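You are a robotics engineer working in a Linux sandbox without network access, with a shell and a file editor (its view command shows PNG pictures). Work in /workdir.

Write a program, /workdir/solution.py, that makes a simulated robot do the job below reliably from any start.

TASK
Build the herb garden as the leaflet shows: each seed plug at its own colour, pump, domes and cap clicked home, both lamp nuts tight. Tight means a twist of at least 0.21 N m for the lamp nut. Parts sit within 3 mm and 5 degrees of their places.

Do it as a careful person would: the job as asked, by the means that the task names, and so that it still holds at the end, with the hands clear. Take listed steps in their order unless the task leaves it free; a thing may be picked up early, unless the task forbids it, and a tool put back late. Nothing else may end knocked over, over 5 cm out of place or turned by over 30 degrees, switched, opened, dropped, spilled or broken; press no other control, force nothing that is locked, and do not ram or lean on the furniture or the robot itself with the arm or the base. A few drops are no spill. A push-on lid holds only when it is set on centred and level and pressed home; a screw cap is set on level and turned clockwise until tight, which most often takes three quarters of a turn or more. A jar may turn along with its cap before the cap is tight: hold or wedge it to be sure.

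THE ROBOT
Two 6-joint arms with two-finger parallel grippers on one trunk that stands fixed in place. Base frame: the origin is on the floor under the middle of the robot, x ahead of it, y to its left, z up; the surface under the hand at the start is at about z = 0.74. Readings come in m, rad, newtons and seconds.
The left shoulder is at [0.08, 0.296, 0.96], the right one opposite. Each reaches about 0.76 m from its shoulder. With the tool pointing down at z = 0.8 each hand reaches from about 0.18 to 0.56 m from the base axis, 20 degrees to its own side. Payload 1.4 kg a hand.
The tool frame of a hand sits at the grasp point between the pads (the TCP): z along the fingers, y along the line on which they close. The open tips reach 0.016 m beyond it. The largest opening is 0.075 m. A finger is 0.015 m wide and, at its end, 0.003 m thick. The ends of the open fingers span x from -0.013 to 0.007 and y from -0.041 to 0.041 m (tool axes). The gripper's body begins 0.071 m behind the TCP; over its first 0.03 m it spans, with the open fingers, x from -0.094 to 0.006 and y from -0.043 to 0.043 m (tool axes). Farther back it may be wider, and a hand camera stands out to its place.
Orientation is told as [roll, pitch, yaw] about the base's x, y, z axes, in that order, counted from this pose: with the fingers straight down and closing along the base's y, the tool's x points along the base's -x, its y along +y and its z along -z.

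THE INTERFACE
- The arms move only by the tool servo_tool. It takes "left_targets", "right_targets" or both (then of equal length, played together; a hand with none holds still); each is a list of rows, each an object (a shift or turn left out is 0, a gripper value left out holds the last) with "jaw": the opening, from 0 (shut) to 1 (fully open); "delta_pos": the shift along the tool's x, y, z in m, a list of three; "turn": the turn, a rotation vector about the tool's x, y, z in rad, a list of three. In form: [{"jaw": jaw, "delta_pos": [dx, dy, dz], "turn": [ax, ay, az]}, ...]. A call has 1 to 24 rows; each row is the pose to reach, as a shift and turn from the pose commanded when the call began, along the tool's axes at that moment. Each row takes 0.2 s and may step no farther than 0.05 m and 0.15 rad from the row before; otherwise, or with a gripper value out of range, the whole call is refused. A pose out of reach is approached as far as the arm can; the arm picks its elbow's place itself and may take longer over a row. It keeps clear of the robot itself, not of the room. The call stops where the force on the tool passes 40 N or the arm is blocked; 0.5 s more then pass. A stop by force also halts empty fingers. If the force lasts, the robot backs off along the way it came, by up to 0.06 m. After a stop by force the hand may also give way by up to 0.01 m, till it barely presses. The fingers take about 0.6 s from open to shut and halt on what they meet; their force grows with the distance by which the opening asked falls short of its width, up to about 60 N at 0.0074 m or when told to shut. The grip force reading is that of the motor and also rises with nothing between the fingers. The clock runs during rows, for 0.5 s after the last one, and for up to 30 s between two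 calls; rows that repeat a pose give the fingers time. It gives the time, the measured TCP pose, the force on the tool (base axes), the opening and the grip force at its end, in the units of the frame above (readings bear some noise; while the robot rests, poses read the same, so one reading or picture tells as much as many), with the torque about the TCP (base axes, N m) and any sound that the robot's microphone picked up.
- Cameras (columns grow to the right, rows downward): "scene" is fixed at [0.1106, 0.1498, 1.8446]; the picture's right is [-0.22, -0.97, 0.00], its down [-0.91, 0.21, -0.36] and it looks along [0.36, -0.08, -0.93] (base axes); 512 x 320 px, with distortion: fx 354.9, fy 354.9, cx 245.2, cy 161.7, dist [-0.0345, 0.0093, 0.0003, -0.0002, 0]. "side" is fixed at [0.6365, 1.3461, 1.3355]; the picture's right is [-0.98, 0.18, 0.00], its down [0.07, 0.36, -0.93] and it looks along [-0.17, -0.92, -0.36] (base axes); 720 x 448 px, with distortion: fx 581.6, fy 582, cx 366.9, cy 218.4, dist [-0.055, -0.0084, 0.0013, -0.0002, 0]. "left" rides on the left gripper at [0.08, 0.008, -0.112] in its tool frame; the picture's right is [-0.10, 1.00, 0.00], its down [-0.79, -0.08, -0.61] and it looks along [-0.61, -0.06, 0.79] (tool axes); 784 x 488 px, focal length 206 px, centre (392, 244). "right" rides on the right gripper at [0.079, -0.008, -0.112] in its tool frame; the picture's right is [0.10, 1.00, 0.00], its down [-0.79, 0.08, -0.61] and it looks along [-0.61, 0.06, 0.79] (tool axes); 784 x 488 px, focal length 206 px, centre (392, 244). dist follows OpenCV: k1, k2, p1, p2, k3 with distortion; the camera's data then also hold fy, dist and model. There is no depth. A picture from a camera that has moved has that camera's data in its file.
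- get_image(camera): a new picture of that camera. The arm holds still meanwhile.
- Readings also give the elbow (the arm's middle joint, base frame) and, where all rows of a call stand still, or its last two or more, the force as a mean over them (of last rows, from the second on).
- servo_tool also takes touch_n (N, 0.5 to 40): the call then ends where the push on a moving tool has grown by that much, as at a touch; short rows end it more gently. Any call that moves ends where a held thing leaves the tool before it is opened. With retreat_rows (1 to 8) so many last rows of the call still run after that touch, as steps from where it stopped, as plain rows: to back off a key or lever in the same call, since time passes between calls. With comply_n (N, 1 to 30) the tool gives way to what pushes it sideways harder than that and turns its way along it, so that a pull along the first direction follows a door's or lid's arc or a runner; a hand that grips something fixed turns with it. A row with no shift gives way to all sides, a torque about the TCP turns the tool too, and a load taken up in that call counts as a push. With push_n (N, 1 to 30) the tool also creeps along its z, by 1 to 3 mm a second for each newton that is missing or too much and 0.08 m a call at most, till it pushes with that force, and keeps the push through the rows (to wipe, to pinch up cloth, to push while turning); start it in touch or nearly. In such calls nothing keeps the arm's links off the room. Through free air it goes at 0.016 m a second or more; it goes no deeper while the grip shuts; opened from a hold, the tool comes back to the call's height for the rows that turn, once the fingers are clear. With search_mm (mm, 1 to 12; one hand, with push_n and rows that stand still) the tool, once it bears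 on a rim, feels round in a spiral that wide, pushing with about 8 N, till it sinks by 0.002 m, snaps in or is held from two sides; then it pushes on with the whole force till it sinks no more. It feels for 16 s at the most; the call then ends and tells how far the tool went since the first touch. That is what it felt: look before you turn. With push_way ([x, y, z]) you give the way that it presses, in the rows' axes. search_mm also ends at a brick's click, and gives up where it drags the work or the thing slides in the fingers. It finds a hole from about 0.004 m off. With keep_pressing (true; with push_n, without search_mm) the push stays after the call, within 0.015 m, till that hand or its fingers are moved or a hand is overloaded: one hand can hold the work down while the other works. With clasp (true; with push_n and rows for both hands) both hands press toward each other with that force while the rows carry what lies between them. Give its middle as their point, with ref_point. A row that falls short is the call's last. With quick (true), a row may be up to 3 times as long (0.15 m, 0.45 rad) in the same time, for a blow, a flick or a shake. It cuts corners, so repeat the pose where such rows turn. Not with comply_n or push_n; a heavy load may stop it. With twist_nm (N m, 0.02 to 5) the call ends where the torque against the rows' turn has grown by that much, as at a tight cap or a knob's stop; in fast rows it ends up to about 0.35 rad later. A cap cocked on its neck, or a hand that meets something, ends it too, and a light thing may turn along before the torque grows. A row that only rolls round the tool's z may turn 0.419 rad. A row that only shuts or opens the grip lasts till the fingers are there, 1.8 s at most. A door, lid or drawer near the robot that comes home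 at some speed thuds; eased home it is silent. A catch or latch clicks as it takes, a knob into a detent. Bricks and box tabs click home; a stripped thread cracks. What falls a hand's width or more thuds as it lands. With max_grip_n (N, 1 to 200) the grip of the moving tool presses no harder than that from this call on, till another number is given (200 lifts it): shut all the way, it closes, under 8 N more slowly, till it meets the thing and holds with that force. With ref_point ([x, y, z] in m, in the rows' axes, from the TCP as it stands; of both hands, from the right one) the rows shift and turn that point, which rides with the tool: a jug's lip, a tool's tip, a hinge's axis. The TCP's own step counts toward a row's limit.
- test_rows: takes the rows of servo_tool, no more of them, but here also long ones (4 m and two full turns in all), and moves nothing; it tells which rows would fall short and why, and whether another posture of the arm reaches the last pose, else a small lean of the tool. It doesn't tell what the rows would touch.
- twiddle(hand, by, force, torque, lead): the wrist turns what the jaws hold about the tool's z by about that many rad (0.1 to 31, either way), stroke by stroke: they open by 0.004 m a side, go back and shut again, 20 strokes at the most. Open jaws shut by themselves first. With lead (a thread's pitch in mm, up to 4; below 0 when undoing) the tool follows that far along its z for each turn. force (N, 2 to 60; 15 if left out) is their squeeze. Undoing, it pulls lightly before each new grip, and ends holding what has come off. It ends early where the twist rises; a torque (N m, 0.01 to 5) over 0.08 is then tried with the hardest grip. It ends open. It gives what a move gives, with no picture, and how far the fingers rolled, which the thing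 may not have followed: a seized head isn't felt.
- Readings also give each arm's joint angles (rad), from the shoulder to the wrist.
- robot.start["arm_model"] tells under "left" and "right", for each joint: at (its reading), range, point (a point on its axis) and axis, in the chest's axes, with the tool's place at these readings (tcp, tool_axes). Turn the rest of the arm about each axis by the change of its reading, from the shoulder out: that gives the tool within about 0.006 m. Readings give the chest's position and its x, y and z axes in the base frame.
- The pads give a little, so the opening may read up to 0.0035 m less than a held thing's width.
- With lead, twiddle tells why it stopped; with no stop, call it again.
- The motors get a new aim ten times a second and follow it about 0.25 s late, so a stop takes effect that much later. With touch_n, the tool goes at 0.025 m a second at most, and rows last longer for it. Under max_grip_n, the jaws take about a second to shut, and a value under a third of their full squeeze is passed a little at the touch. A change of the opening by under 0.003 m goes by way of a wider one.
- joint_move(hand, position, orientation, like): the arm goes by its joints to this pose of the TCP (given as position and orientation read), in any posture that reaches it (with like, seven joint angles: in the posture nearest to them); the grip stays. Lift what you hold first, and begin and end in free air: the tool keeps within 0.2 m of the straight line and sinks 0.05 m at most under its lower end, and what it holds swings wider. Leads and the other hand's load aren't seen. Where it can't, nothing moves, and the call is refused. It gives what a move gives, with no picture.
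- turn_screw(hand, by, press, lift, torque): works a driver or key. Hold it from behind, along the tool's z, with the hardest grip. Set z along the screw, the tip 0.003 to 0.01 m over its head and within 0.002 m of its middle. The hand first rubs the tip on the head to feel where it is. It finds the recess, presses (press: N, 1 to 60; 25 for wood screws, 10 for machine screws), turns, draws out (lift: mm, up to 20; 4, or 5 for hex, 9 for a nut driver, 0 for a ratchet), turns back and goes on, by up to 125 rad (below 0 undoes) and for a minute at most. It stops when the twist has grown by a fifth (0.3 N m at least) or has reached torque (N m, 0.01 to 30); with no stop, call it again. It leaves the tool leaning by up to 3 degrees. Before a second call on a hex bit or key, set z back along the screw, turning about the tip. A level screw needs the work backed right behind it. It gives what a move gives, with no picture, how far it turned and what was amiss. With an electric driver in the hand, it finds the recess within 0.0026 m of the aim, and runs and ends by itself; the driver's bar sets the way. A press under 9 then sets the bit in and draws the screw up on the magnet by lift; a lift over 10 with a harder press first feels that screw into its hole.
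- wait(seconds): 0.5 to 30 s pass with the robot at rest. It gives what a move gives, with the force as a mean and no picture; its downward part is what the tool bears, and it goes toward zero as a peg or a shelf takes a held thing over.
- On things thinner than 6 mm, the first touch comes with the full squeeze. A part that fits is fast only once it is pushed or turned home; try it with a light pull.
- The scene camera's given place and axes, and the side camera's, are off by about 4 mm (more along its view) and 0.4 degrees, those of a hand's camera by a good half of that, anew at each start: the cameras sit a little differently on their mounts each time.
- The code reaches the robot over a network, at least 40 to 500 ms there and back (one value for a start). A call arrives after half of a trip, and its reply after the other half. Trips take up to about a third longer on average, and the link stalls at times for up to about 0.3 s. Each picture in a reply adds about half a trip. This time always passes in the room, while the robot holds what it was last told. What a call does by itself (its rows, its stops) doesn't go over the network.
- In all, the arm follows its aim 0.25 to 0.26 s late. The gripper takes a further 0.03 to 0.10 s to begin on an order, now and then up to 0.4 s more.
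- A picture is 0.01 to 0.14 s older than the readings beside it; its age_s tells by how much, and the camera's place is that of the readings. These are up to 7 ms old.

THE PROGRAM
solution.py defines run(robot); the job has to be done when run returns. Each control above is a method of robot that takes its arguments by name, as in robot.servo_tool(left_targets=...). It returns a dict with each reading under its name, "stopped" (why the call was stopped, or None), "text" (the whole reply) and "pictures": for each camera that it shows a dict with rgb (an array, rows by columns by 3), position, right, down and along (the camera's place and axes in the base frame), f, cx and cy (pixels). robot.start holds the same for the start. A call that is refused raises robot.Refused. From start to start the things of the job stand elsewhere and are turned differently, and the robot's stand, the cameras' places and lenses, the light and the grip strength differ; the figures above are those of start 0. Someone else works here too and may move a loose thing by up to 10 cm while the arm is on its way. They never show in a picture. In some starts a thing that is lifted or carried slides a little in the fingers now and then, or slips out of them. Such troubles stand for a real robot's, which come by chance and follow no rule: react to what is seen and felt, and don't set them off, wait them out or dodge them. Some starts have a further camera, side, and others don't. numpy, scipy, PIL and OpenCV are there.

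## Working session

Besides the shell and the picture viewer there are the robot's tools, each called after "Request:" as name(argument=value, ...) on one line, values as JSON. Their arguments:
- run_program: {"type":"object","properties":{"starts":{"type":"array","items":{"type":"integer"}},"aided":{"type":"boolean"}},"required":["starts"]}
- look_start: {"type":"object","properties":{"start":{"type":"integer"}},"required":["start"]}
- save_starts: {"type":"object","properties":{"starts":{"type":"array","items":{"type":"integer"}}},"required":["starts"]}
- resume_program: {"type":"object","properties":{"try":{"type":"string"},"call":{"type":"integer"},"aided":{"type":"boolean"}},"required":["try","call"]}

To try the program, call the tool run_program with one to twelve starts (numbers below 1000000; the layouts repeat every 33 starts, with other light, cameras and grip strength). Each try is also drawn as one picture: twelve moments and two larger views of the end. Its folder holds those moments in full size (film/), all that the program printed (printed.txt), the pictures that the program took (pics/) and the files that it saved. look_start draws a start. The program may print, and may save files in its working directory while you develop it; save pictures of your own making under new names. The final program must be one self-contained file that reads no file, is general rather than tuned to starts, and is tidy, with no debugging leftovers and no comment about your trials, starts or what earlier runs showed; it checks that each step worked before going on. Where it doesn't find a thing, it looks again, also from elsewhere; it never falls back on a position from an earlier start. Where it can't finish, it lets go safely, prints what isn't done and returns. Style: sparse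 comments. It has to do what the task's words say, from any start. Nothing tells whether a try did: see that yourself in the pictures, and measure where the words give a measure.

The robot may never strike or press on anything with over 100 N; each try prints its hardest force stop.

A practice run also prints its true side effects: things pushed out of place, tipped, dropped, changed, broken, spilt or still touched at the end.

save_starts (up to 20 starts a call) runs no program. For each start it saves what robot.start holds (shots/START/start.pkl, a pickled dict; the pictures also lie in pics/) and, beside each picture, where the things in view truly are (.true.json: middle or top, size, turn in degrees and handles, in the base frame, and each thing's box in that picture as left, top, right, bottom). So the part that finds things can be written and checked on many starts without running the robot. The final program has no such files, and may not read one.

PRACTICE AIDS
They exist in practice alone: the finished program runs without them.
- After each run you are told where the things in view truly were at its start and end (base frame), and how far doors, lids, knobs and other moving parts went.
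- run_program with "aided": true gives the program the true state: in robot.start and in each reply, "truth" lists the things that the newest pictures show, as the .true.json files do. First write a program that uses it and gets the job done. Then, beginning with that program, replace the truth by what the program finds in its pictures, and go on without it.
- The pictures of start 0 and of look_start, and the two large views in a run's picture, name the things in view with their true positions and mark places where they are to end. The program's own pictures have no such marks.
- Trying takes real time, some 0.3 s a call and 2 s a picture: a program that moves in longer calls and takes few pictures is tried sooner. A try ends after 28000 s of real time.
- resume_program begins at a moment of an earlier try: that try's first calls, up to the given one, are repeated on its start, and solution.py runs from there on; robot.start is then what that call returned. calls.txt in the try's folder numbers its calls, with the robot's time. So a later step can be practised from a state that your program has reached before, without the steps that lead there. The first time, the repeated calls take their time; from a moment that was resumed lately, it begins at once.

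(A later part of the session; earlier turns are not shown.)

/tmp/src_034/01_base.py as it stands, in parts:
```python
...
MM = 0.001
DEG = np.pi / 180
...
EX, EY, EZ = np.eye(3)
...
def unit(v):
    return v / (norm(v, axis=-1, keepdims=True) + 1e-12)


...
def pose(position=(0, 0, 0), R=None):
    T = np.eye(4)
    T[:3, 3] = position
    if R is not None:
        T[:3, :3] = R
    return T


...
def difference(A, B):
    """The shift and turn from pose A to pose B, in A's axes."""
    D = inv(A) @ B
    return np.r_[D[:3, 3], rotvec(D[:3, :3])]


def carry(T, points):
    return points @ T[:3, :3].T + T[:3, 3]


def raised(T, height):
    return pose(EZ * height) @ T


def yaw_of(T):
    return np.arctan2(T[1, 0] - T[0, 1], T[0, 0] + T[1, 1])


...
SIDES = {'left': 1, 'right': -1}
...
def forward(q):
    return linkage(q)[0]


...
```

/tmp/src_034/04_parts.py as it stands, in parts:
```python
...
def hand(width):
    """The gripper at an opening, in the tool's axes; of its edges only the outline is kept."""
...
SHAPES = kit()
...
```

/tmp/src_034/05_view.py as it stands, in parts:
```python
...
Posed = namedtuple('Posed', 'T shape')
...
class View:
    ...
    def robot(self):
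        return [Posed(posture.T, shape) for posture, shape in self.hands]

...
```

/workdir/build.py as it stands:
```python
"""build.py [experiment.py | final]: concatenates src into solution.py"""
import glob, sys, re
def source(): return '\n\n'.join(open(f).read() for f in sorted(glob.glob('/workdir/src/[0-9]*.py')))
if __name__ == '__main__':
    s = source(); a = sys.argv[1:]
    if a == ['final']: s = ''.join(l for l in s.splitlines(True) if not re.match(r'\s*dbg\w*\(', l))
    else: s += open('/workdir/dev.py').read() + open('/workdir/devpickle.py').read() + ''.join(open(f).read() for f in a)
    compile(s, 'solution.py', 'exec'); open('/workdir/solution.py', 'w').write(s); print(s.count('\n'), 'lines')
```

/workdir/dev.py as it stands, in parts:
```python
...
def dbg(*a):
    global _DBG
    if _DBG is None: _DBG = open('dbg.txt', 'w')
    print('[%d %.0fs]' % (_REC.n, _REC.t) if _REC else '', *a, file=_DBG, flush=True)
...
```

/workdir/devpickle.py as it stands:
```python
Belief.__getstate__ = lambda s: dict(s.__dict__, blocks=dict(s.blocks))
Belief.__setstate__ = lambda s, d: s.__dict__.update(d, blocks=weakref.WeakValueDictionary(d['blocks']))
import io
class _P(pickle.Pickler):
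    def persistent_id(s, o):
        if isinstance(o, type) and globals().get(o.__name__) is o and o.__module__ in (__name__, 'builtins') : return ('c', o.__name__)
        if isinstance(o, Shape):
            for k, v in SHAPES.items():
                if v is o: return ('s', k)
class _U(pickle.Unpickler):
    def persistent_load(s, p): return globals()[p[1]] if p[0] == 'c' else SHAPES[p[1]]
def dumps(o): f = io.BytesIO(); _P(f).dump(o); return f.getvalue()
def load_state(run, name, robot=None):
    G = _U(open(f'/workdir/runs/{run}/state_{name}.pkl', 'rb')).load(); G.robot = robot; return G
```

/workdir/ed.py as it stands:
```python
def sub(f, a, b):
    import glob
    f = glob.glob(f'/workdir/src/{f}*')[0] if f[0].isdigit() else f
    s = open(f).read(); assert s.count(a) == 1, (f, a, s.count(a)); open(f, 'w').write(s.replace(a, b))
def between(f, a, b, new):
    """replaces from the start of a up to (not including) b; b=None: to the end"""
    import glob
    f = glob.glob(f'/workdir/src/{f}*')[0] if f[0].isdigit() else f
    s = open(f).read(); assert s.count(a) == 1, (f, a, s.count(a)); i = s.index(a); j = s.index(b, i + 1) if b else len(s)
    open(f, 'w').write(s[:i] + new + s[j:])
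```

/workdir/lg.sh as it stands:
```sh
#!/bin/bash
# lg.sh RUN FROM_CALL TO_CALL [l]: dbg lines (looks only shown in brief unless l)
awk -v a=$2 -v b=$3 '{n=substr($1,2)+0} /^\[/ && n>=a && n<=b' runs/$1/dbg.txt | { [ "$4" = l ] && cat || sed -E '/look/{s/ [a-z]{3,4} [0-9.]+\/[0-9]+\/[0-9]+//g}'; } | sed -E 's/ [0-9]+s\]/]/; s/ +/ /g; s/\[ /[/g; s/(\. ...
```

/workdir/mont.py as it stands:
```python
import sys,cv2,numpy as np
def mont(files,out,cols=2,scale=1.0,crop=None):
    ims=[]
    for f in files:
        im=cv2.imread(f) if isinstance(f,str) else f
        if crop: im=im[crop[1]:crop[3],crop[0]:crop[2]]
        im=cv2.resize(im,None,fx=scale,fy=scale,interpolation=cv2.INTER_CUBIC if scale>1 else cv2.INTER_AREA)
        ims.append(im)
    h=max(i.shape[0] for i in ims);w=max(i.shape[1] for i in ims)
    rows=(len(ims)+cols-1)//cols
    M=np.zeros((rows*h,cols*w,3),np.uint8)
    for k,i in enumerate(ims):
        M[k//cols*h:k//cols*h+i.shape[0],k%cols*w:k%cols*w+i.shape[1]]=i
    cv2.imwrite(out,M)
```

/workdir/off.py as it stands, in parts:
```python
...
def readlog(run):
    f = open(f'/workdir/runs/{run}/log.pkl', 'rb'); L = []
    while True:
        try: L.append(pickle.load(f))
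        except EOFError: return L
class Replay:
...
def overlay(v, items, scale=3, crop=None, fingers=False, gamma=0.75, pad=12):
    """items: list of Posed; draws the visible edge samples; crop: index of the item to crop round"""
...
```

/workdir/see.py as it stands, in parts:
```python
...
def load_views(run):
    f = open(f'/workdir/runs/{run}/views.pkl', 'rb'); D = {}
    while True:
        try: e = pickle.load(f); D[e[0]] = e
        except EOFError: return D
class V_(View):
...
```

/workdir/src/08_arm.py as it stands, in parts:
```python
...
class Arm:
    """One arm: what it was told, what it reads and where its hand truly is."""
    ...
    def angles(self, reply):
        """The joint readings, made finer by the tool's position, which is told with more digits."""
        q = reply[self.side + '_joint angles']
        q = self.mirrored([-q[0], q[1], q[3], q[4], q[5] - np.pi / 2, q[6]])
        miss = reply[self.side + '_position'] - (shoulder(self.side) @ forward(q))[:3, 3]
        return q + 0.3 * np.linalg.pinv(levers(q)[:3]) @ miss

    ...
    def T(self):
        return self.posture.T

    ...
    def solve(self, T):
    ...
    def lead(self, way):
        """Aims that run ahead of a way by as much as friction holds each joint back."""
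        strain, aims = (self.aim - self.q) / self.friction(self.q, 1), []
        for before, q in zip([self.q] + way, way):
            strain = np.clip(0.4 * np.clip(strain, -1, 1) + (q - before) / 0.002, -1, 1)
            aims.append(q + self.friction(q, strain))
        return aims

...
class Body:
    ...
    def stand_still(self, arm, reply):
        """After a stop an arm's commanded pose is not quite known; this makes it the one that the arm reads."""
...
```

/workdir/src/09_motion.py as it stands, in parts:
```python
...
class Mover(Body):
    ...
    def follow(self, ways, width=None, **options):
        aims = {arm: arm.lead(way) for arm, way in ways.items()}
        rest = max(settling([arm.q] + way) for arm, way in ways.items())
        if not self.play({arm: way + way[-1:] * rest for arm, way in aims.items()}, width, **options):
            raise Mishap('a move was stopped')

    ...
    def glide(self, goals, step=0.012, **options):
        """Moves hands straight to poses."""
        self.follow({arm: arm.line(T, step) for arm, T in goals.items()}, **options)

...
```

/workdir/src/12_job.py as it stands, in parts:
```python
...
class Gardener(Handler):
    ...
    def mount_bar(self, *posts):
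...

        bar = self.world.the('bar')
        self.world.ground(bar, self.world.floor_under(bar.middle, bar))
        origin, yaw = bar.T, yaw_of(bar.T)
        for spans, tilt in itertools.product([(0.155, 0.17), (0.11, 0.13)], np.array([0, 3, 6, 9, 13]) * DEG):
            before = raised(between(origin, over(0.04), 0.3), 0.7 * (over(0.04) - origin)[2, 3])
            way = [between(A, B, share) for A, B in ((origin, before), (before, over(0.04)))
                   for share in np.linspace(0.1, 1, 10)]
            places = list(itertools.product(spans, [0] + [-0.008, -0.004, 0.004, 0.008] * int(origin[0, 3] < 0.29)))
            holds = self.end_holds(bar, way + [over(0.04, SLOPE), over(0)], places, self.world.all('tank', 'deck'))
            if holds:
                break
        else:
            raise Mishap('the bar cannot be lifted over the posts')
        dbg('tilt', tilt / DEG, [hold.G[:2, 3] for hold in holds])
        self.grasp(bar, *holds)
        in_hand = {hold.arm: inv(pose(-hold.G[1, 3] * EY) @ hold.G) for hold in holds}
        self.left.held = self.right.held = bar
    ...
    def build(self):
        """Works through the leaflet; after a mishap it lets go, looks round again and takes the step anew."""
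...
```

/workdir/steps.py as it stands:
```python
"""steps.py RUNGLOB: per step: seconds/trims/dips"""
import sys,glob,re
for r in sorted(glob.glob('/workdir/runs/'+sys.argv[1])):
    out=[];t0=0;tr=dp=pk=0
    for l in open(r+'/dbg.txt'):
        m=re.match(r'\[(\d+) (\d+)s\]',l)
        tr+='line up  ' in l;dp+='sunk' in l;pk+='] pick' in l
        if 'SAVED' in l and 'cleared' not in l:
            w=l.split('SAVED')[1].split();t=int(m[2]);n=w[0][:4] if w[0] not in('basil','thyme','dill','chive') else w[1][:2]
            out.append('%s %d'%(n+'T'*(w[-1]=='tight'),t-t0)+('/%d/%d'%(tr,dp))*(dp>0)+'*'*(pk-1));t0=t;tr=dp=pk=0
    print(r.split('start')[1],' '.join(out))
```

View /workdir/v/a.png

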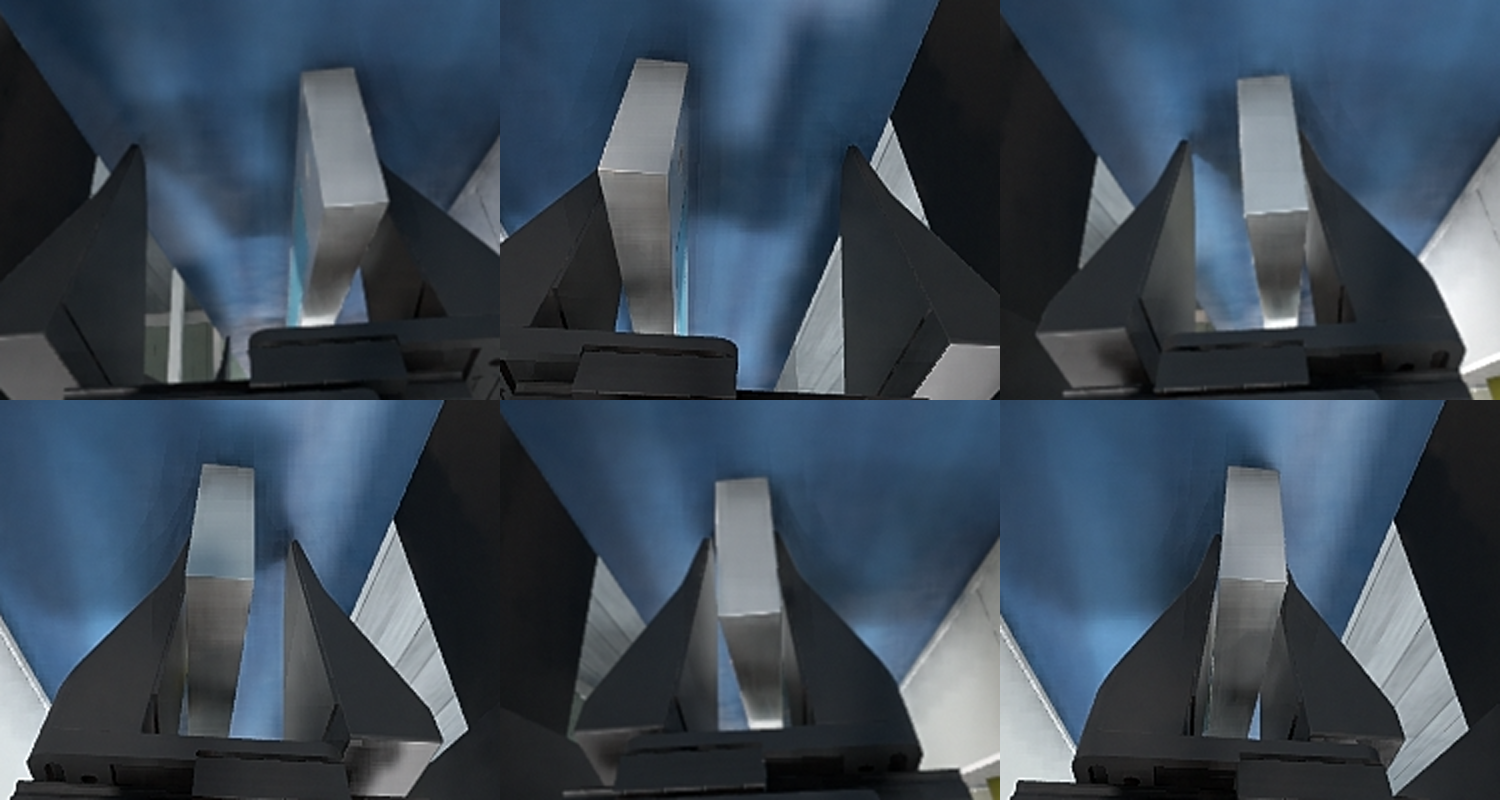

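```bash
cd /workdir && timeout 60 python - <<'E'
from off import *
L=readlog('035_start317')
for n in (525,):
    name,kw,r=L[n]
    for s in ('left','right'):
        for w in kw[s+'_targets']: print(s,np.round(np.array(w['delta_pos'])*1000,1),np.round(w['turn'],3),w.get('jaw'))
    print(r['text'])
print(L[522][2]['left_orientation'],L[522][2]['right_orientation'])
E
grep -n "def mont" -A8 off.py; cat runs/036_start317/printed.txt | head -5 | cut -c1-100; ls runs/036_start317/film
```

```text
left [2.3 0.8 9.1] [ 0.    -0.007 -0.002] None
left [ 5.1  2.  18.5] [-0.001 -0.012 -0.003] None
left [ 7.8  3.2 28.1] [-0.002 -0.016 -0.004] None
left [ 7.8  3.2 28.1] [-0.002 -0.016 -0.004] None
right [ 0.5  1.8 11.8] [-0.009 -0.002  0.003] None
right [ 1.6  2.3 20.9] [-0.011 -0.005  0.004] None
right [ 2.9  2.4 30. ] [-0.012 -0.007  0.004] None
right [ 2.9  2.4 30. ] [-0.012 -0.007  0.004] None
time_s: 899.5
left_position: [0.2463, 0.1979, 0.7563]
left_orientation: [-0.079, -0.332, -1.534]
left_contact_force: [0.4, 0.2, 2.8]
left_wrist_torque: [0.07, 0.03, 0.02]
left_width: 0.0738
left_gripper_force: 0.2
left_joint angles: [0.421, 0.234, 0.0, 2.602, 0.229, 1.237, -1.114]
left_elbow: [0.1356, 0.2666, 1.2149]
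right_position: [0.2381, -0.1258, 0.7579]
right_orientation: [0.058, -0.176, 1.554]
right_contact_force: [1.2, 1.0, 2.6]
right_wrist_torque: [-0.05, -0.01, 0.0]
right_width: 0.0738
right_gripper_force: 0.1
right_joint angles: [0.784, 0.356, 0.0, 2.402, 0.297, 1.405, -0.766]
right_elbow: [0.1378, -0.2219, 1.2062]
left joints allow a turn about the tool's z of: [0.175, -0.873]
right joints allow a turn about the tool's z of: [0.873, 0.0]
chest position: [-0.0001, 0.0002, 0.96]
chest axes: [[1.0, 0.0, 0.0], [0.0, 1.0, 0.0], [0.0, 0.0, 1.0]]
[-0.084, -0.325, -1.539] [0.05, -0.174, 1.55]
{'delta_pos': [-0.0007494, 0.0041127, -0.0033015], 'turn': [-0.012897, 0.0111067, 0.002154], 'jaw': 
901.5 0.0439 0.0436
None None None
None None None
None None None
00_0s.png
01_55s.png
02_89s.png
03_116s.png
04_164s.png
05_206s.png
06_287s.png
07_366s.png
08_506s.png
09_624s.png
10_821s.png
11_905s.png
```

```bash
cd /workdir && timeout 60 python - <<'E'
import cv2,numpy as np,glob
A=sorted(glob.glob('runs/035_start317/pics/57[0-9]*.png'));print(A)
F=A[-3:-1] if len(A)>2 else A
F=[f for f in A if '574' in f or '575' in f]+['runs/036_start317/pics/577_left.png','runs/036_start317/pics/578_right.png']
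I=[cv2.resize(cv2.imread(f)[90:370,200:590],None,fx=1.5,fy=1.5,interpolation=cv2.INTER_CUBIC) for f in F]
cv2.imwrite('v/a.png',np.vstack([np.hstack(I[:2]),np.hstack(I[2:])]))
E
```

```text
['runs/035_start317/pics/571_left.png', 'runs/035_start317/pics/573_left.png', 'runs/035_start317/pics/574_right.png']Traceback (most recent call last):
  File "<stdin>", line 6, in <module>
    return _nx.concatenate(arrs, 0, dtype=dtype, casting=casting)
           ~~~~~~~~~~~~~~~^^^^^^^^^^^^^^^^^^^^^^^^^^^^^^^^^^^^^^^
ValueError: all the input array dimensions except for the concatenation axis must match exactly, but along dimension 1, the array at index 0 has size 1170 and the array at index 1 has size 585
```

View /workdir/v/a.png

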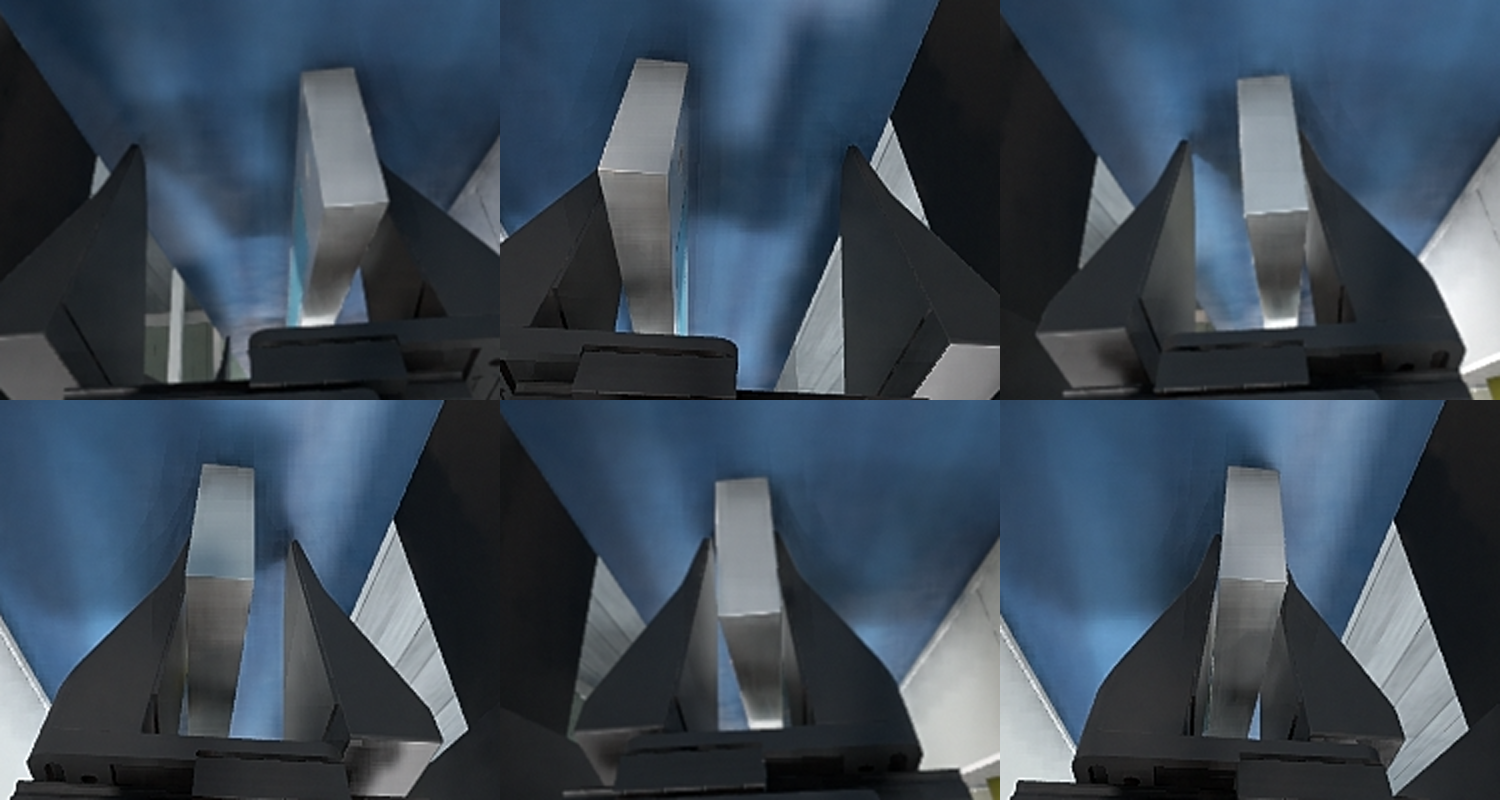

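```bash
cd /workdir && timeout 60 python - <<'E'
import cv2,numpy as np,glob
F=['runs/035_start317/pics/573_left.png', 'runs/035_start317/pics/574_right.png','runs/036_start317/pics/577_left.png','runs/036_start317/pics/578_right.png']
I=[cv2.resize(cv2.imread(f)[110:350,220:570],None,fx=1.4,fy=1.4,interpolation=cv2.INTER_CUBIC) for f in F]
cv2.imwrite('v/a.png',np.vstack([np.hstack(I[:2]),np.hstack(I[2:])]))
E
```

```text
(no output)
```

View /workdir/v/a.png

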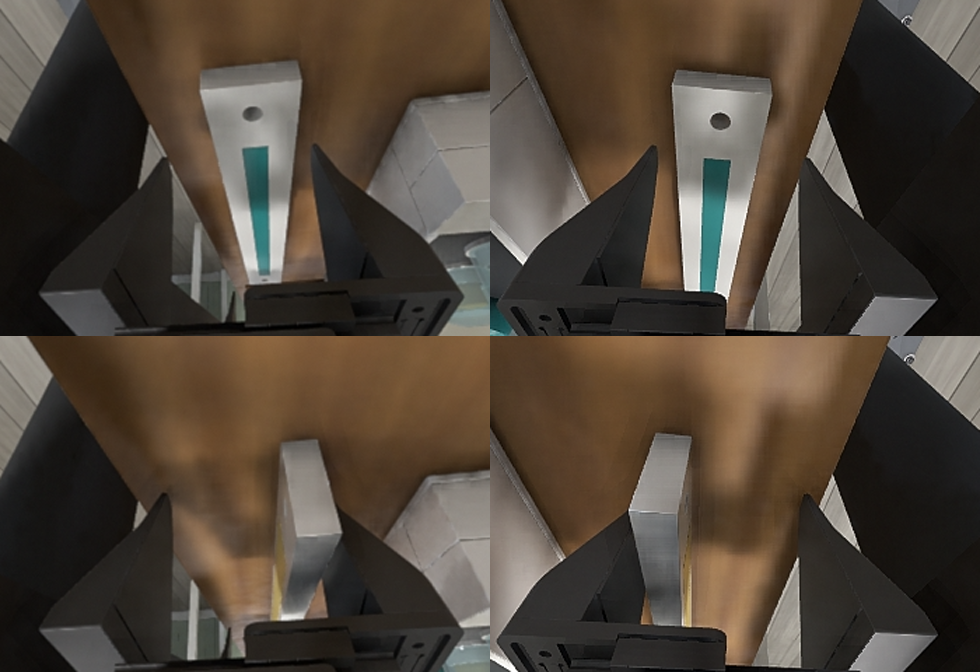

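```bash
cd /workdir && timeout 60 python - <<'E'
from see import *
run='035_start317';R=Replay(run);D=load_views(run);ims=[]
for n,f in ((523,'577_left'),(524,'578_right')):
    v=V_(R,D[n]);s=D[n][1]
    print([(k,T[:3,3].round(4),(T[2,:2]/DEG).round(1),round(yaw_of(T)/DEG,1)) for k,T,_ in v.things if k in('bar','tank')]);print('hand',v.posture.T[:3,3],v.posture.T[2,:3])
    bar=[T for k,T,_ in v.things if k=='bar'][0]
    a=Arm.__new__(Arm);a.side,a.sign=s,SIDES[s]
    M=inv(forward(a.angles(R.L[522][2])))@forward(a.angles(R.L[525][2]))
    H=v.posture.T@M
    print('tips in bar frame',carry(inv(bar)@v.posture.T,np.array([(0,-.037,.016),(0,.037,.016)]))*1e3,carry(inv(bar)@H,np.array([(0,-.037,.016),(0,.037,.016)]))*1e3)
    v.T=H@inv(v.posture.T)@v.T;N=namedtuple('N','T balance');v.posture=v.arm=N(H,v.arm.balance);v.hands=[(v.posture,hand(v.width))]
    v.rgb=np.ascontiguousarray(cv2.imread(f'runs/036_start317/pics/{f}.png')[...,::-1])
    ims.append(overlay(v,[Posed(T,SHAPES[k]) for k,T,_ in v.things if k in('bar','tank')],1.4,(170,110,620,350)))
mont(ims,'v/a.png',2)
E
```

```text
[('bar', array([0.2635, 0.0359, 0.74  ]), array([0., 0.]), np.float64(88.7)), ('tank', array([0.4183, 0.002 , 0.7399]), array([ 0.1, -0.4]), np.float64(89.9))]
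hand [0.2583 0.1946 0.7904] [-0.3306 -0.0008 -0.9438]
tips in bar frame [[153.3082  45.7886  35.2428]
 [153.2069 -28.2113  35.1855]] [[152.4233  41.2425   4.5492]
 [152.6917 -32.7569   4.6814]]
[('bar', array([0.2641, 0.0346, 0.74  ]), array([0., 0.]), np.float64(88.7)), ('tank', array([0.4188, 0.0018, 0.7399]), array([ 0.1, -0.4]), np.float64(89.9))]
hand [ 0.2543 -0.1221  0.7878] [-0.1683 -0.0008 -0.9857]
tips in bar frame [[-154.3432  -30.6426   31.9762]
 [-154.1235   43.3571   31.9192]] [[-153.9787  -28.3898    3.0196]
 [-153.9677   45.6082    3.5583]]
```

View /workdir/v/a.png

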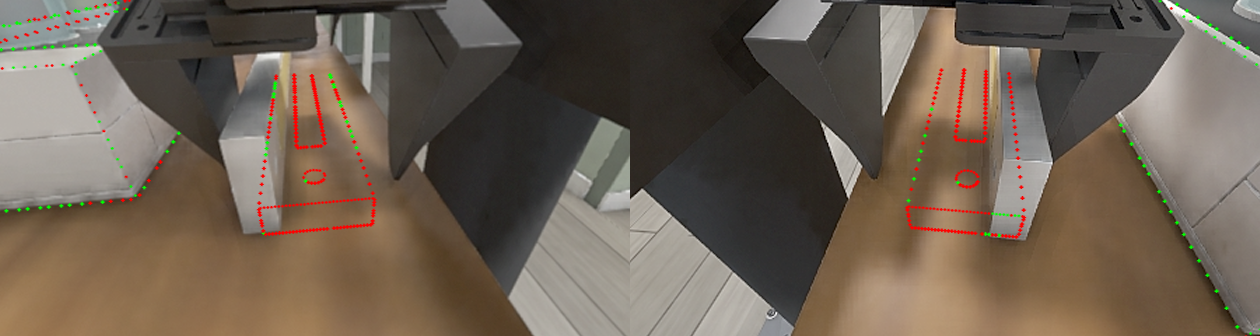

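```bash
cd /workdir && timeout 100 python - <<'E'
from off import *
R=Replay('035_start307')
ns=[n for n in range(545,554) if R.L[n][0]=='get_image'];print(ns)
mont([cv2.imread(R.files[n])[60:340,190:600] for n in ns],'v/a.png',3)
E
cat exp/rep.py exp/rv.py
```

```text
[547, 550, 553]
"""rep.py RUN CALL...: replays the run's own program and saves (G, views[, thing]) before the review/reconsider at these calls -> cache/r_RUN_CALL.pkl"""
import sys,os,re,glob,pickle,cv2
run=sys.argv[1];calls=sorted(map(int,sys.argv[2:]));D=f'/workdir/runs/{run}'
g={'__name__':'sol'};exec(compile(open(D+'/solution.py').read(),'sol','exec'),g)
for k in [k for k in g if k.startswith('dbg')]: g[k]=lambda *a:None
src=open('/workdir/off.py').read();exec(src[src.index('def readlog'):src.index('def views_of')])
saved=[(int(m[1]),m[2]) for m in re.finditer(r'\[(\d+) \d+s\] SAVED (.*)',open(D+'/dbg.txt').read()) if m[2]!='cleared' and int(m[1])<calls[0]]
R=Replay(run);R.n,name=saved[-1];G=g['load_state'](run,name,R)
def hook(f):
    def h(s,*a):
        if R.n in calls:
            G.robot=None;open(f'/workdir/cache/r_{run}_{R.n}.pkl','wb').write(g['dumps']((G,*a)));G.robot=R;print('saved',run,R.n)
        if R.n>=calls[-1]: sys.exit()
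        return f(s,*a)
    return h
W=g['World'];W.review=hook(W.review);W.reconsider=hook(W.reconsider)
G.build()
"""rv.py RUN_CALL[:x,y,z] ...: reruns a saved review; with a point, crops of it from the best views -> v/a.png"""
import sys;sys.path[:0]=['/workdir','/workdir/exp']
import off
from off import *
def load(name): return off._U(open(f'/workdir/cache/r_{name}.pkl','rb')).load()
if __name__=='__main__':
  ims=[]
  for a in [a for a in sys.argv[1:] if a[0]!='-']:
    a=a.split(':');G,views=load(a[0]);print('==',a[0],len(views))
    if '-v' in sys.argv: off.dbg2=print
    t=time.process_time()
    if '-n' not in sys.argv: G.world.review(views);print('cpu %.1f'%(time.process_time()-t))
    if len(a)>1:
        p=np.array(eval(a[1]));r=float(a[2]) if len(a)>2 else 0.06
        def px(v): return v.pixels(carry(inv(v.T),p))
        for v in sorted([v for v in views if v.contains(px(v)) and not v.hidden[int(px(v)[1]),int(px(v)[0])]],key=lambda v:norm(v.T[:3,3]-p))[:4]:
            c=px(v);s=r*206/carry(inv(v.T),p)[2];ims.append(overlay(v,[],160/s,(*(c-s),*(c+s))))
  if ims: mont(ims,'/workdir/v/a.png',4)
```

View /workdir/v/a.png

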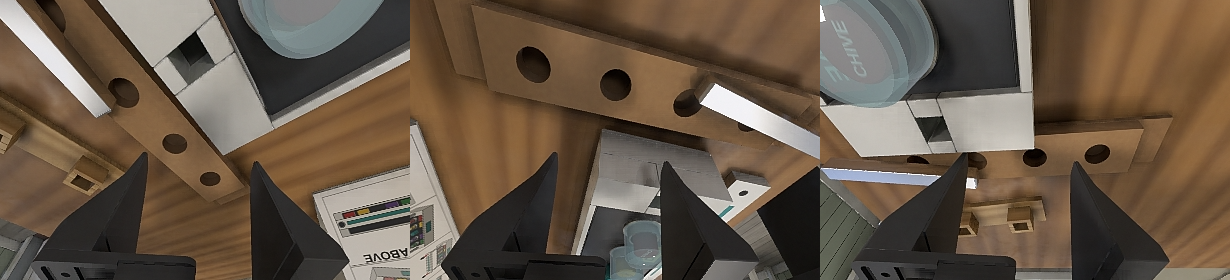

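```bash
cd /workdir && cat exp/slips.py; timeout 300 python exp/slips.py "0[23]*" 2>&1 | cut -c1-200 | tail -40
```

```text
import sys,glob,re,pickle
import numpy as np
for d in sorted(sum((glob.glob('/workdir/runs/'+g) for g in sys.argv[1:]),[])):
    try: L=open(d+'/dbg.txt').read().splitlines()
    except: continue
    R=[];f=open(d+'/log.pkl','rb')
    try:
        while 1:R.append(pickle.load(f))
    except EOFError: pass
    n=0;out=[];last=None
    for l in L:
        m=re.match(r'\[(\d+) (\d+)s\] (.*)',l)
        if not m: continue
        c,t,s=int(m[1]),int(m[2]),m[3].strip()
        if s.startswith('SAVED nut 2'): break
        if s.startswith('gripped'): n+=1;last=(s.split()[1],t,c);hand=''
        if s.startswith('in hand'): hand=re.sub(r'\s+',' ',s[8:30])
        if 'held thing left' in s:
            side='left' if '(left' in s else 'right'
            out.append(f"#{n} {last[0]} call {c} +{t-last[1]}s at {np.round(R[c][2][side+'_position'],2)} {'thud'*('thud' in s)} {hand}")
    print(d.split('/')[-1],'grips',n,*out,sep=' | ')
026_start141 | grips | 11
026_start142 | grips | 2
026_start144 | grips | 12
026_start152 | grips | 5
026_start165 | grips | 26
026_start173 | grips | 13 | #2 pump call 44 +4s at [0.27 0.09 0.82]  [ 1.037 -0.009 -0.044 
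026_start178 | grips | 1
026_start182 | grips | 24
026_start186 | grips | 16
026_start190 | grips | 27
027_start198 | grips | 6
027_start199 | grips | 7
027_start200 | grips | 6
027_start201 | grips | 6
027_start202 | grips | 19
027_start204 | grips | 6
027_start206 | grips | 6
027_start207 | grips | 6
027_start236 | grips | 16
027_start239 | grips | 6
027_start244 | grips | 6
027_start252 | grips | 17 | #10 deck call 263 +4s at [0.43 0.26 0.8 ]  [ -7.029 -2.179 -31.9
028_start198 | grips | 1
029_start198 | grips | 11 | #7 pump call 115 +5s at [0.48 0.28 0.87]  [ 0.238 0.068 -1.64 
029_start199 | grips | 15
029_start200 | grips | 15 | #8 deck call 137 +6s at [0.46 0.17 0.88] thud [-1.337 0.122 -1.683 
029_start201 | grips | 15
029_start202 | grips | 14 | #4 nut call 84 +4s at [ 0.39 -0.37  0.89]  [ 4.075 0.127 -6.787  | #11 bar call 291 +4s at [ 0.31 -0.24  0.81]  
029_start204 | grips | 14
029_start206 | grips | 14
029_start207 | grips | 15
029_start236 | grips | 22 | #7 deck call 147 +5s at [0.44 0.23 0.89]  [-0.052 0.279 0.884 
029_start239 | grips | 24
029_start244 | grips | 27
029_start252 | grips | 22
Traceback (most recent call last):
  File "/workdir/exp/slips.py", line 20, in <module>
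    out.append(f"#{n} {last[0]} call {c} +{t-last[1]}s at {np.round(R[c][2][side+'_position'],2)} {'thud'*('thud' in s)} {hand}")
                       ~~~~^^^
TypeError: 'NoneType' object is not subscriptable
```

```bash
cd /workdir && ./lg.sh 035_start313 305 356 l | cut -c1-170 | sed -E 's/ [a-z]{3,4} [0-9.]+\/[0-9]+\/[0-9]+//g'; timeout 60 python steps.py "035_*" | cut -c1-250
```

```text
[306] look r BASKET 0.88/45/0 DILL 0.93/36/4
[306] in seat [-0.07 -0.98 0.32] [-1.48 -1.04]
[306] SAVED dill plug
[306] in seat [95.31 -174.62 -35.45] [-0.29 -0.18]
[306] pick chive right lean 10 cost 0.1 [0.28 -0.24 0.74 ]
[308] look r CHIVE 0.95/89/4
[309] approach [0.58 0.54 0.82]
[310] gripped chive [-0.90] spare 26
[312] look r CHIVE 0.82/84/1
[312] in hand [-0.32 0.03 1.35 0.71 0.47 -0.29]
[314] look r BASKET 0.92/46/4 CHIVE 0.78/75/0
[315] approach [-1.09 -0.75 1.21]
[315] line up [0.17 -0.23] turn 0.00 tilt [0.78 0.23 ] height 5.8
[316] sunk 9.0
[317] approach [-0.18 -1.11 2.24]
[317] line up [1.62 -0.50] turn -0.00 tilt [0.40 0.39] height 4.8
[318] line up [-0.57 -0.29] turn -0.00 tilt [0.73 -0.01] height 4.7
[319] sunk 6.3
[320] down [0.74 1.41 2.04]
[323] sought chive 0.87 0.91 [-4.51 -1.21 3.98 -2.2 2.84 14.22]
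[323] look r BASKET 0.88/39/6 CHIVE 0.91/41/1
[323] in seat [1.36 -3.11 4.68] [-4.03 1.52]
[323] MISHAP chive plug the chive does not sit in its place
[347] sought chive 0.77 0.91 [-0.08 3.58 -0.32 5.40 -1.29 1.33]
[347] TOUR missing []
[347] in seat [-2.19 -1.93 0.76] [1.88 3.00]
[350] look r BASKET 0.90/42/3 CHIVE 0.90/39/10
[350] in seat [-0.13 -1.74 2.62] [1.40 2.64]
[350] SAVED chive plug
[350] in seat [355.35 -257.52 -67.94] [-0.48 0.24]
[350] pick dome right lean 10 cost 0.0 [0.39 -0.32 0.74 ]
[352] look r DOME 0.97/109/2
[353] approach [1.58 0.20 0.80]
[354] approach [0.02 -0.38 1.61]
[355] gripped dome [-1.79] spare 26
299 surv 26 tank 201***** pump 68/18/7 deck 35 ba 24/2/1 ba 29/3/1 ba 31/3/1 ba 60/2/1* pl 34/4/2 pl 34/4/2 pl 32/3/2 pl 29/5/2 do 51/2/2* do 38/4/2 do 48/5/2* do 36/8/2 cap 44/7/1 post 80/6/1* post 50/8/1 lamp 36/8/2 nut 34/0/1 nut 36/0/1 nutsT 229
301 surv 29 tank 142*** pump 74/19/4 deck 37 ba 27/2/1 ba 29/2/1 ba 30/2/1 ba 34/2/1 pl 42/4/2 pl 42/7/2 pl 31/5/2 pl 28/4/2 do 49/8/4 do 36/5/2 do 56/4/2* do 32/2/2 cap 34/3/1 post 101/14/1* post 43/0/1 lamp 276/104/3 nut 48/6/1 nut 61/9/1 nutsT 283
302 surv 27 tank 136*** pump 78/23/7 deck 34 ba 34/5/1 ba 28/2/1 ba 30/4/1 ba 27/3/1 pl 32/4/2 pl 30/4/2 pl 32/5/2 pl 29/3/2 do 34/3/2 do 38/8/2 do 39/4/2 do 68/4/2* cap 28/1/1 post 42/5/1 post 93/12/1* lamp 37/6/2 nut 40/1/1 nut 35/1/1 nutsT 244
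303 surv 26 tank 148**** pump 41/7/3 deck 31 ba 22/1/1 ba 24/2/1 ba 27/2/1 ba 25/1/1 pl 25/4/2 pl 32/4/2 pl 27/4/2 pl 26/4/2 do 82/13/6* do 34/2/2 do 58/4/2* do 35/5/2 cap 32/1/1 post 85/6/1* post 54/8/1 lamp 41/12/2 nut 47/5/1 nut 32/0/1 nutsT 253
307 surv 25 tank 152**** pump 35/4/3 deck 28 ba 29/4/1 ba 34/2/1 ba 30/2/1 ba 30/2/1 pl 32/4/2 pl 33/3/2 pl 34/4/2 pl 31/4/2 do 57/4/2* do 64/7/2* do 37/4/2 do 35/2/2 cap 38/5/1 post 75/4/1*
308 surv 26 tank 129*** pump 34/4/2 deck 34 ba 33/5/1 ba 26/3/1 ba 29/2/1 ba 27/1/1 pl 42/3/2 pl 38/6/2 pl 52/12/2 pl 31/4/2 do 66/3/2* do 48/5/2 do 31/3/2 do 34/3/2 cap 30/2/1 post 75/3/1* post 40/1/1 lamp 65/40/2 nut 43/0/1 nut 65/14/1 nutsT 284
309 surv 34 tank 192**** pump 52/7/2 deck 40 ba 36/2/1 ba 30/2/1 ba 32/2/1 ba 38/3/1 pl 48/5/2 pl 43/5/2 pl 35/4/2 pl 35/4/2 do 47/6/2 do 45/3/2 do 42/3/2 do 60/3/2* cap 34/0/1 post 75/0/1* post 61/7/1 lamp 51/8/2 nut 42/0/1 nut 44/0/1 nutsT 324
310 surv 27 tank 248***** pump 137/25/7 deck 34 ba 31/3/1 ba 33/5/1 ba 29/2/1 ba 34/2/1 pl 31/4/2 pl 47/6/2 pl 63/5/2* pl 34/5/2 do 86/12/8* do 50/13/2 do 56/3/2* do 41/3/2 cap 39/3/1 post 89/11/1* post 53/8/1 lamp 54/24/2 nut 43/1/1 nut 51/5/1 nutsT
313 surv 30 tank 138*** pump 46/7/3 deck 32 ba 27/2/1 ba 87/2/1* ba 34/1/1 ba 34/4/1 pl 46/7/4 pl 40/7/2 pl 31/4/2 pl 71/3/2 do 64/3/2* do 45/6/2 do 53/2/2* do 38/3/2 cap 37/2/1 post 75/0/1* post 55/8/1 lamp 57/22/2 nut 44/0/1 nut 42/2/1 nutsT 252
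315 surv 27 tank 155**** pump 71/22/4 deck 38 ba 24/2/1 ba 26/2/1 ba 31/2/1 ba 29/3/1 pl 32/4/2 pl 35/6/2 pl 26/3/2 pl 30/4/2 do 64/3/2* do 50/9/2 do 40/4/2 do 50/3/2* cap 37/2/1 post 80/7/1* post 47/4/1 lamp 67/38/3 nut 50/3/1 nut 43/4/1 nutsT 311
317 surv 28 tank 169**** pump 60/13/2 deck 33 ba 27/1/1 ba 27/2/1 ba 33/3/1 ba 26/2/1 pl 34/5/2 pl 30/4/2 pl 33/4/2 pl 38/4/2 do 44/9/2 do 35/3/2 do 39/5/2 do 65/4/2* cap 32/1/1 post 52/11/1 post 83/7/1*
319 surv 26 tank 193***** pump 49/10/2 deck 34 ba 31/2/1 ba 31/2/1 ba 28/2/1 ba 29/3/1 pl 32/4/2 pl 31/4/2 pl 37/6/2 pl 46/5/2 do 33/3/2 do 33/4/2 do 63/4/2* do 66/4/2* cap 33/2/1 post 47/8/2 post 90/7/1* lamp 36/8/2 nut 40/1/1 nut 31/0/1 nutsT 247
```

View /workdir/runs/035_start319/film.png

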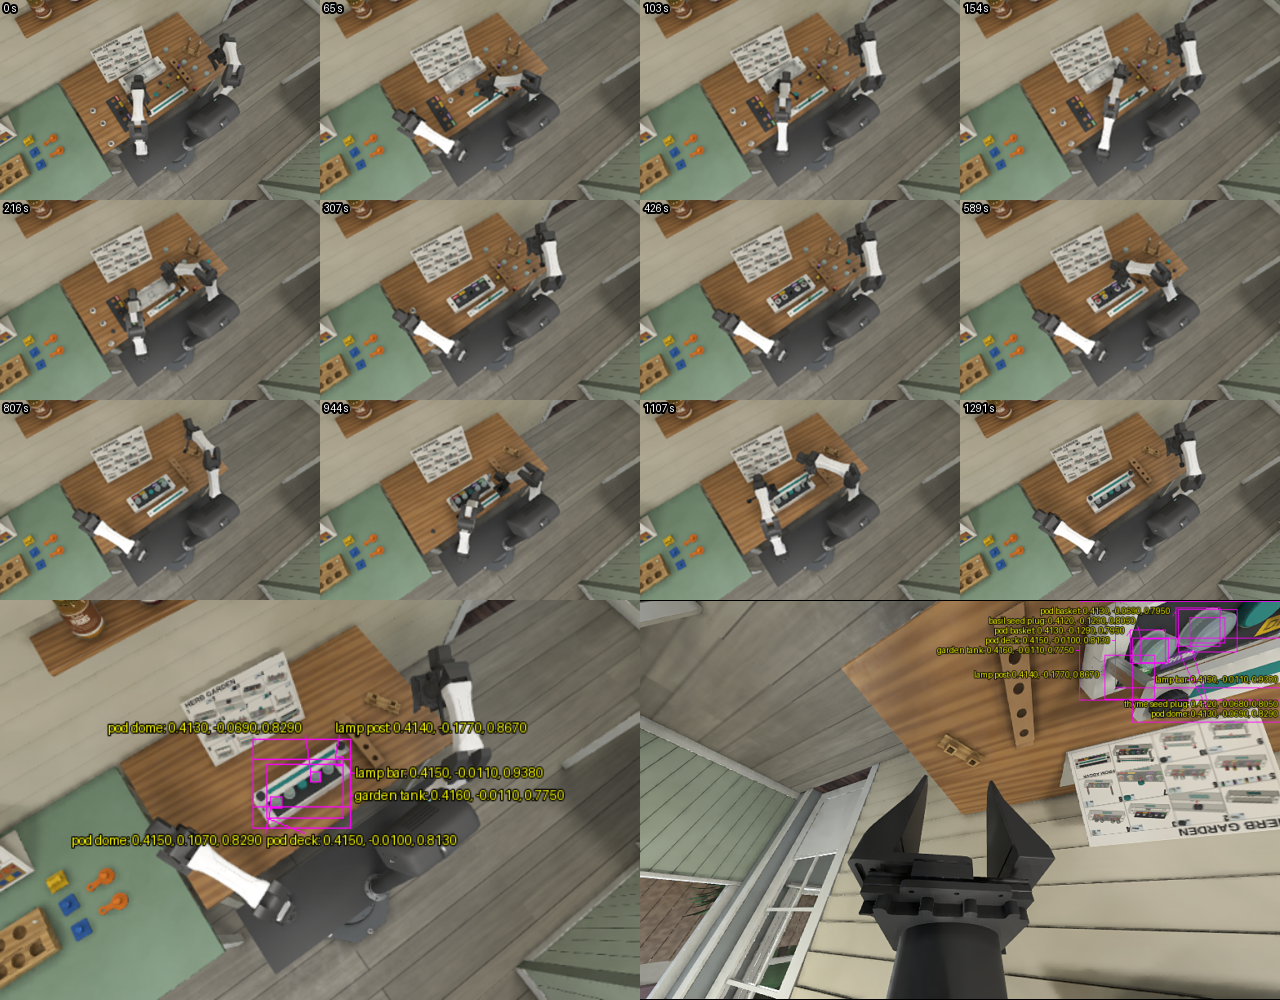

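```bash
cd /workdir && PYTHONPATH=. python - <<'E'
from ed import *
sub('12',"""            places = list(itertools.product(spans, [0] + [-0.008, -0.004, 0.004, 0.008] * int(origin[0, 3] < 0.29)))
""","""            places = [(span, np.clip(0.26 - origin[0, 3], 0, 0.004) * origin[0, 1]) for span in spans]
""")
E
cat > exp/r.py <<'E'

def main(robot):
    G = load_state('035_start317', 'post 2', robot)
    for a in G.arms: G.stand_still(a, robot.start)
    def enter(sight, gate):
        rng = np.random.default_rng(0)
        G.glide({a: raised(a.T, 0.012) for a in G.arms})
        home = {a: a.T for a in G.arms}
        for name in ['direct', 'hop10', 'hop5', 'runup', 'hop10z']:
            out = []
            for k in range(10):
                target = rng.normal(size=3) * (2, 2, 0) * MM; lead = G.arms[k % 2]; res = []; bias = 0
                for attempt in range(4):
                    miss = (home[lead][:3, 3] + target - lead.T[:3, 3]) * (1, 1, 0)
                    res.append(miss[:2] / MM)
                    if attempt == 3: break
                    bias = bias + 0.5 * miss * (attempt > 0) * (name == 'hop10z')
                    goals = {a: pose(miss + bias + EZ * (home[a] - a.T)[2, 3]) @ a.T for a in G.arms}
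                    steps = {'direct': [0 * EZ], 'hop10': [EZ * r for r in (0.009, 0.01, 0.004, 0)], 'hop5': [EZ * r for r in (0.005, 0.005, 0.002, 0)],
                             'runup': [-unit(miss) * r for r in (0.006, 0.006, 0.003, 0)]}[name.rstrip('z')]
                    G.follow({a: [a.solve(pose(s) @ T) for s in steps] for a, T in goals.items()})
                out.append(res)
            out = np.array(out); n = norm(out, axis=2)
            dbg('RES', name, 'rms xy', np.sqrt((out ** 2).mean(0)).round(1).tolist(), 'within1.5', (n < 1.5).mean(0), 'dz', [round((a.T - home[a])[2, 3] / MM, 1) for a in G.arms], 'turn', [difference(home[a], a.T)[3:] / DEG for a in G.arms])
            dbg('RES', n.round(1).tolist())
        raise RuntimeError('end')
    G.enter = enter
    G.build()
E
python build.py exp/r.py; grep -n "keep\|>>" runs/034_start27[23]/dbg.txt | grep -v "snap\|torque" | cut -c1-250; grep "found bar" runs/034_start27[23]/dbg.txt
```

```text
2701 lines
runs/034_start272/dbg.txt:620:[603 955s]     >> right hand out of reach, approached as far as the arm can: row 2 (row 2: the arm would meet the robot's body; short by 0.01 m and 0.0 rad)
runs/034_start273/dbg.txt:567:[560 939s]     >> left hand out of reach, approached as far as the arm can: row 1 (row 1: the arm would meet the robot's body; short by 0.007 m and 0.035 rad)
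runs/034_start272/dbg.txt:[23 26s] found bar [0.238 0.008 0.741] 0.71 0
runs/034_start273/dbg.txt:[23 28s] found bar [0.25  0.061 0.74 ] 0.70 0
```

Request:
resume_program(try="035_start317", call=521)

```text
start 317: the program ran to its end; ended at 1510 s after 442 calls; force stops 0; side effects: none; picture: runs/037_start317/film.png
truly, at the start (base frame, m): garden tank middle [0.535, 0.004, 0.775], turned 89.0 degrees; pod deck middle [0.5, 0.282, 0.751], turned 6.0 degrees; pod basket middle [0.255, 0.542, 0.764], turned 5.0 degrees; basil seed plug middle [0.338, -0.235, 0.776], turned -88.0 degrees; pod basket middle [0.439, 0.439, 0.764], turned -105.0 degrees; thyme seed plug middle [0.366, -0.044, 0.77], turned -52.0 degrees; pod basket middle [0.464, 0.518, 0.764], turned 163.0 degrees; dill seed plug middle [0.602, -0.237, 0.77], turned -18.0 degrees; pod basket middle [0.257, 0.325, 0.764], turned 38.0 degrees; chive seed plug middle [0.265, -0.201, 0.77], turned 18.0 degrees; lamp bar middle [0.251, 0.033, 0.748], turned -91.0 degrees; lamp post middle [0.45, -0.398, 0.835], turned -122.0 degrees; lamp post middle [0.522, -0.442, 0.835], turned -122.0 degrees; water pump middle [0.348, 0.136, 0.758], turned 25.0 degrees; pod dome middle [0.333, -0.426, 0.758], turned 160.0 degrees; pod dome middle [0.347, -0.35, 0.758], turned 56.0 degrees
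truly, at the end (base frame, m): garden tank middle [0.403, 0.001, 0.775], turned 90.0 degrees; pod deck middle [0.402, 0.001, 0.813], turned 90.0 degrees; pod basket middle [0.401, 0.12, 0.795], turned -57.0 degrees; basil seed plug middle [0.402, -0.117, 0.805], turned -61.0 degrees; pod basket middle [0.401, -0.057, 0.795], turned -161.0 degrees; thyme seed plug middle [0.4, -0.057, 0.805], turned -58.0 degrees; pod basket middle [0.402, 0.059, 0.795], turned 96.0 degrees; dill seed plug middle [0.401, 0.059, 0.805], turned 21.0 degrees; pod basket middle [0.402, -0.117, 0.795], turned -88.0 degrees; chive seed plug middle [0.4, 0.12, 0.805], turned 64.0 degrees; lamp bar middle [0.223, 0.039, 0.748], turned -90.0 degrees; lamp post middle [0.403, -0.165, 0.867], turned -90.0 degrees; lamp post middle [0.403, 0.167, 0.867], turned 0.0 degrees; water pump middle [0.403, 0.001, 0.766], turned -90.0 degrees; pod dome middle [0.401, 0.12, 0.829], turned -59.0 degrees; pod dome middle [0.401, -0.057, 0.829], turned 116.0 degrees
n.py", line 2358, in mount_bar
    raise Mishap('the bar cannot be lifted over the posts')
<run_path>.Mishap: the bar cannot be lifted over the posts
```

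```bash
cd /workdir; grep -v look runs/037*/dbg.txt | cut -c1-330 | head -40
```

```text
[1 890s]     resynced left None
[2 890s]     resynced right None
[2 890s] end holds [20, 10]
[2 890s] tilt 0.0 [array([ 0.158, -0.   ]), array([-0.156,  0.   ])]
[6 899s]   approach [ 1.683 -1.374  1.857] [2.192 0.293 0.366]
[7 901s] gripped bar [0.0, -0.1999999999999988] spare 26
[17 911s]   approach [ 2.156 -1.367  2.105] [ 1.964 -0.653  1.285]
[36 936s] MISHAP lamp bar a pose is out of reach
[61 972s] found bar [0.26  0.037 0.741] 0.60 1
[61 972s] TOUR missing []
[61 972s] end holds [-10, 10]
[61 972s] tilt 0.0 [array([ 0.172, -0.   ]), array([-0.171, -0.   ])]
[65 982s]   approach [ 0.364 -1.033 -0.848] [2.112 1.169 0.352]
[66 983s] gripped bar [-0.1999999999999988, -0.1999999999999988] spare 26
[76 993s]   approach [ 2.323 -0.759  1.153] [ 0.294 -2.369  1.215]
[91 1014s] MISHAP lamp bar a pose is out of reach
[116 1050s] found bar [0.259 0.04  0.741] 0.60 1
[116 1050s] TOUR missing []
[116 1050s] end holds [20, 30]
[116 1050s] tilt 0.0 [array([ 0.158, -0.001]), array([-0.16 , -0.001])]
[120 1060s]   approach [ 0.689  0.415 -0.641] [ 0.877  0.753 -0.104]
[121 1061s] gripped bar [-0.1999999999999988, -0.30000000000000165] spare 26
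[131 1071s]   approach [-0.012 -0.876  0.903] [ 1.056 -1.185  0.797]
[142 1088s] MISHAP lamp bar a pose is out of reach
[167 1124s] found bar [0.253 0.039 0.74 ] 0.60 0
[167 1124s] TOUR missing []
[167 1124s] end holds [-10, -20]
[167 1124s] tilt 0.0 [array([ 0.172, -0.004]), array([-0.174, -0.004])]
[171 1134s]   approach [ 2.205 -0.374 -0.553] [ 3.222 -0.033 -0.768]
[172 1135s]   approach [ 2.071 -0.355 -0.048] [1.513 0.709 0.044]
[173 1137s] gripped bar [0.0, 0.0] spare 26
[176 1138s]     sought bar 0.55 0.97 [ -3.959   1.204 -13.429   0.413   0.172   0.401]
[183 1147s]   approach [2.496 1.25  2.057] [1.089 1.    1.628]
[201 1171s] MISHAP lamp bar a pose is out of reach
[226 1206s] found bar [0.251 0.043 0.74 ] 0.54 0
[226 1206s] TOUR missing []
[226 1206s] end holds [-30, 10]
[226 1206s] tilt 0.0 [array([ 0.175, -0.004]), array([-0.156, -0.004])]
[230 1216s]   approach [ 1.742 -0.314  0.769] [ 0.723 -0.274  0.588]
[231 1218s] gripped bar [-0.30000000000000165, -0.30000000000000165] spare 26
```

```bash
cd /workdir && sed -i 's/G.glide({a: raised(a.T, 0.012) for a in G.arms})/G.glide({a: pose((-0.04, 0, -0.005)) @ a.T for a in G.arms})/; s/^    G.build()/    G.mount_bar(G.done["post 1"], G.done["post 2"])/' exp/r.py && python build.py exp/r.py
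```

```text
2701 lines
```

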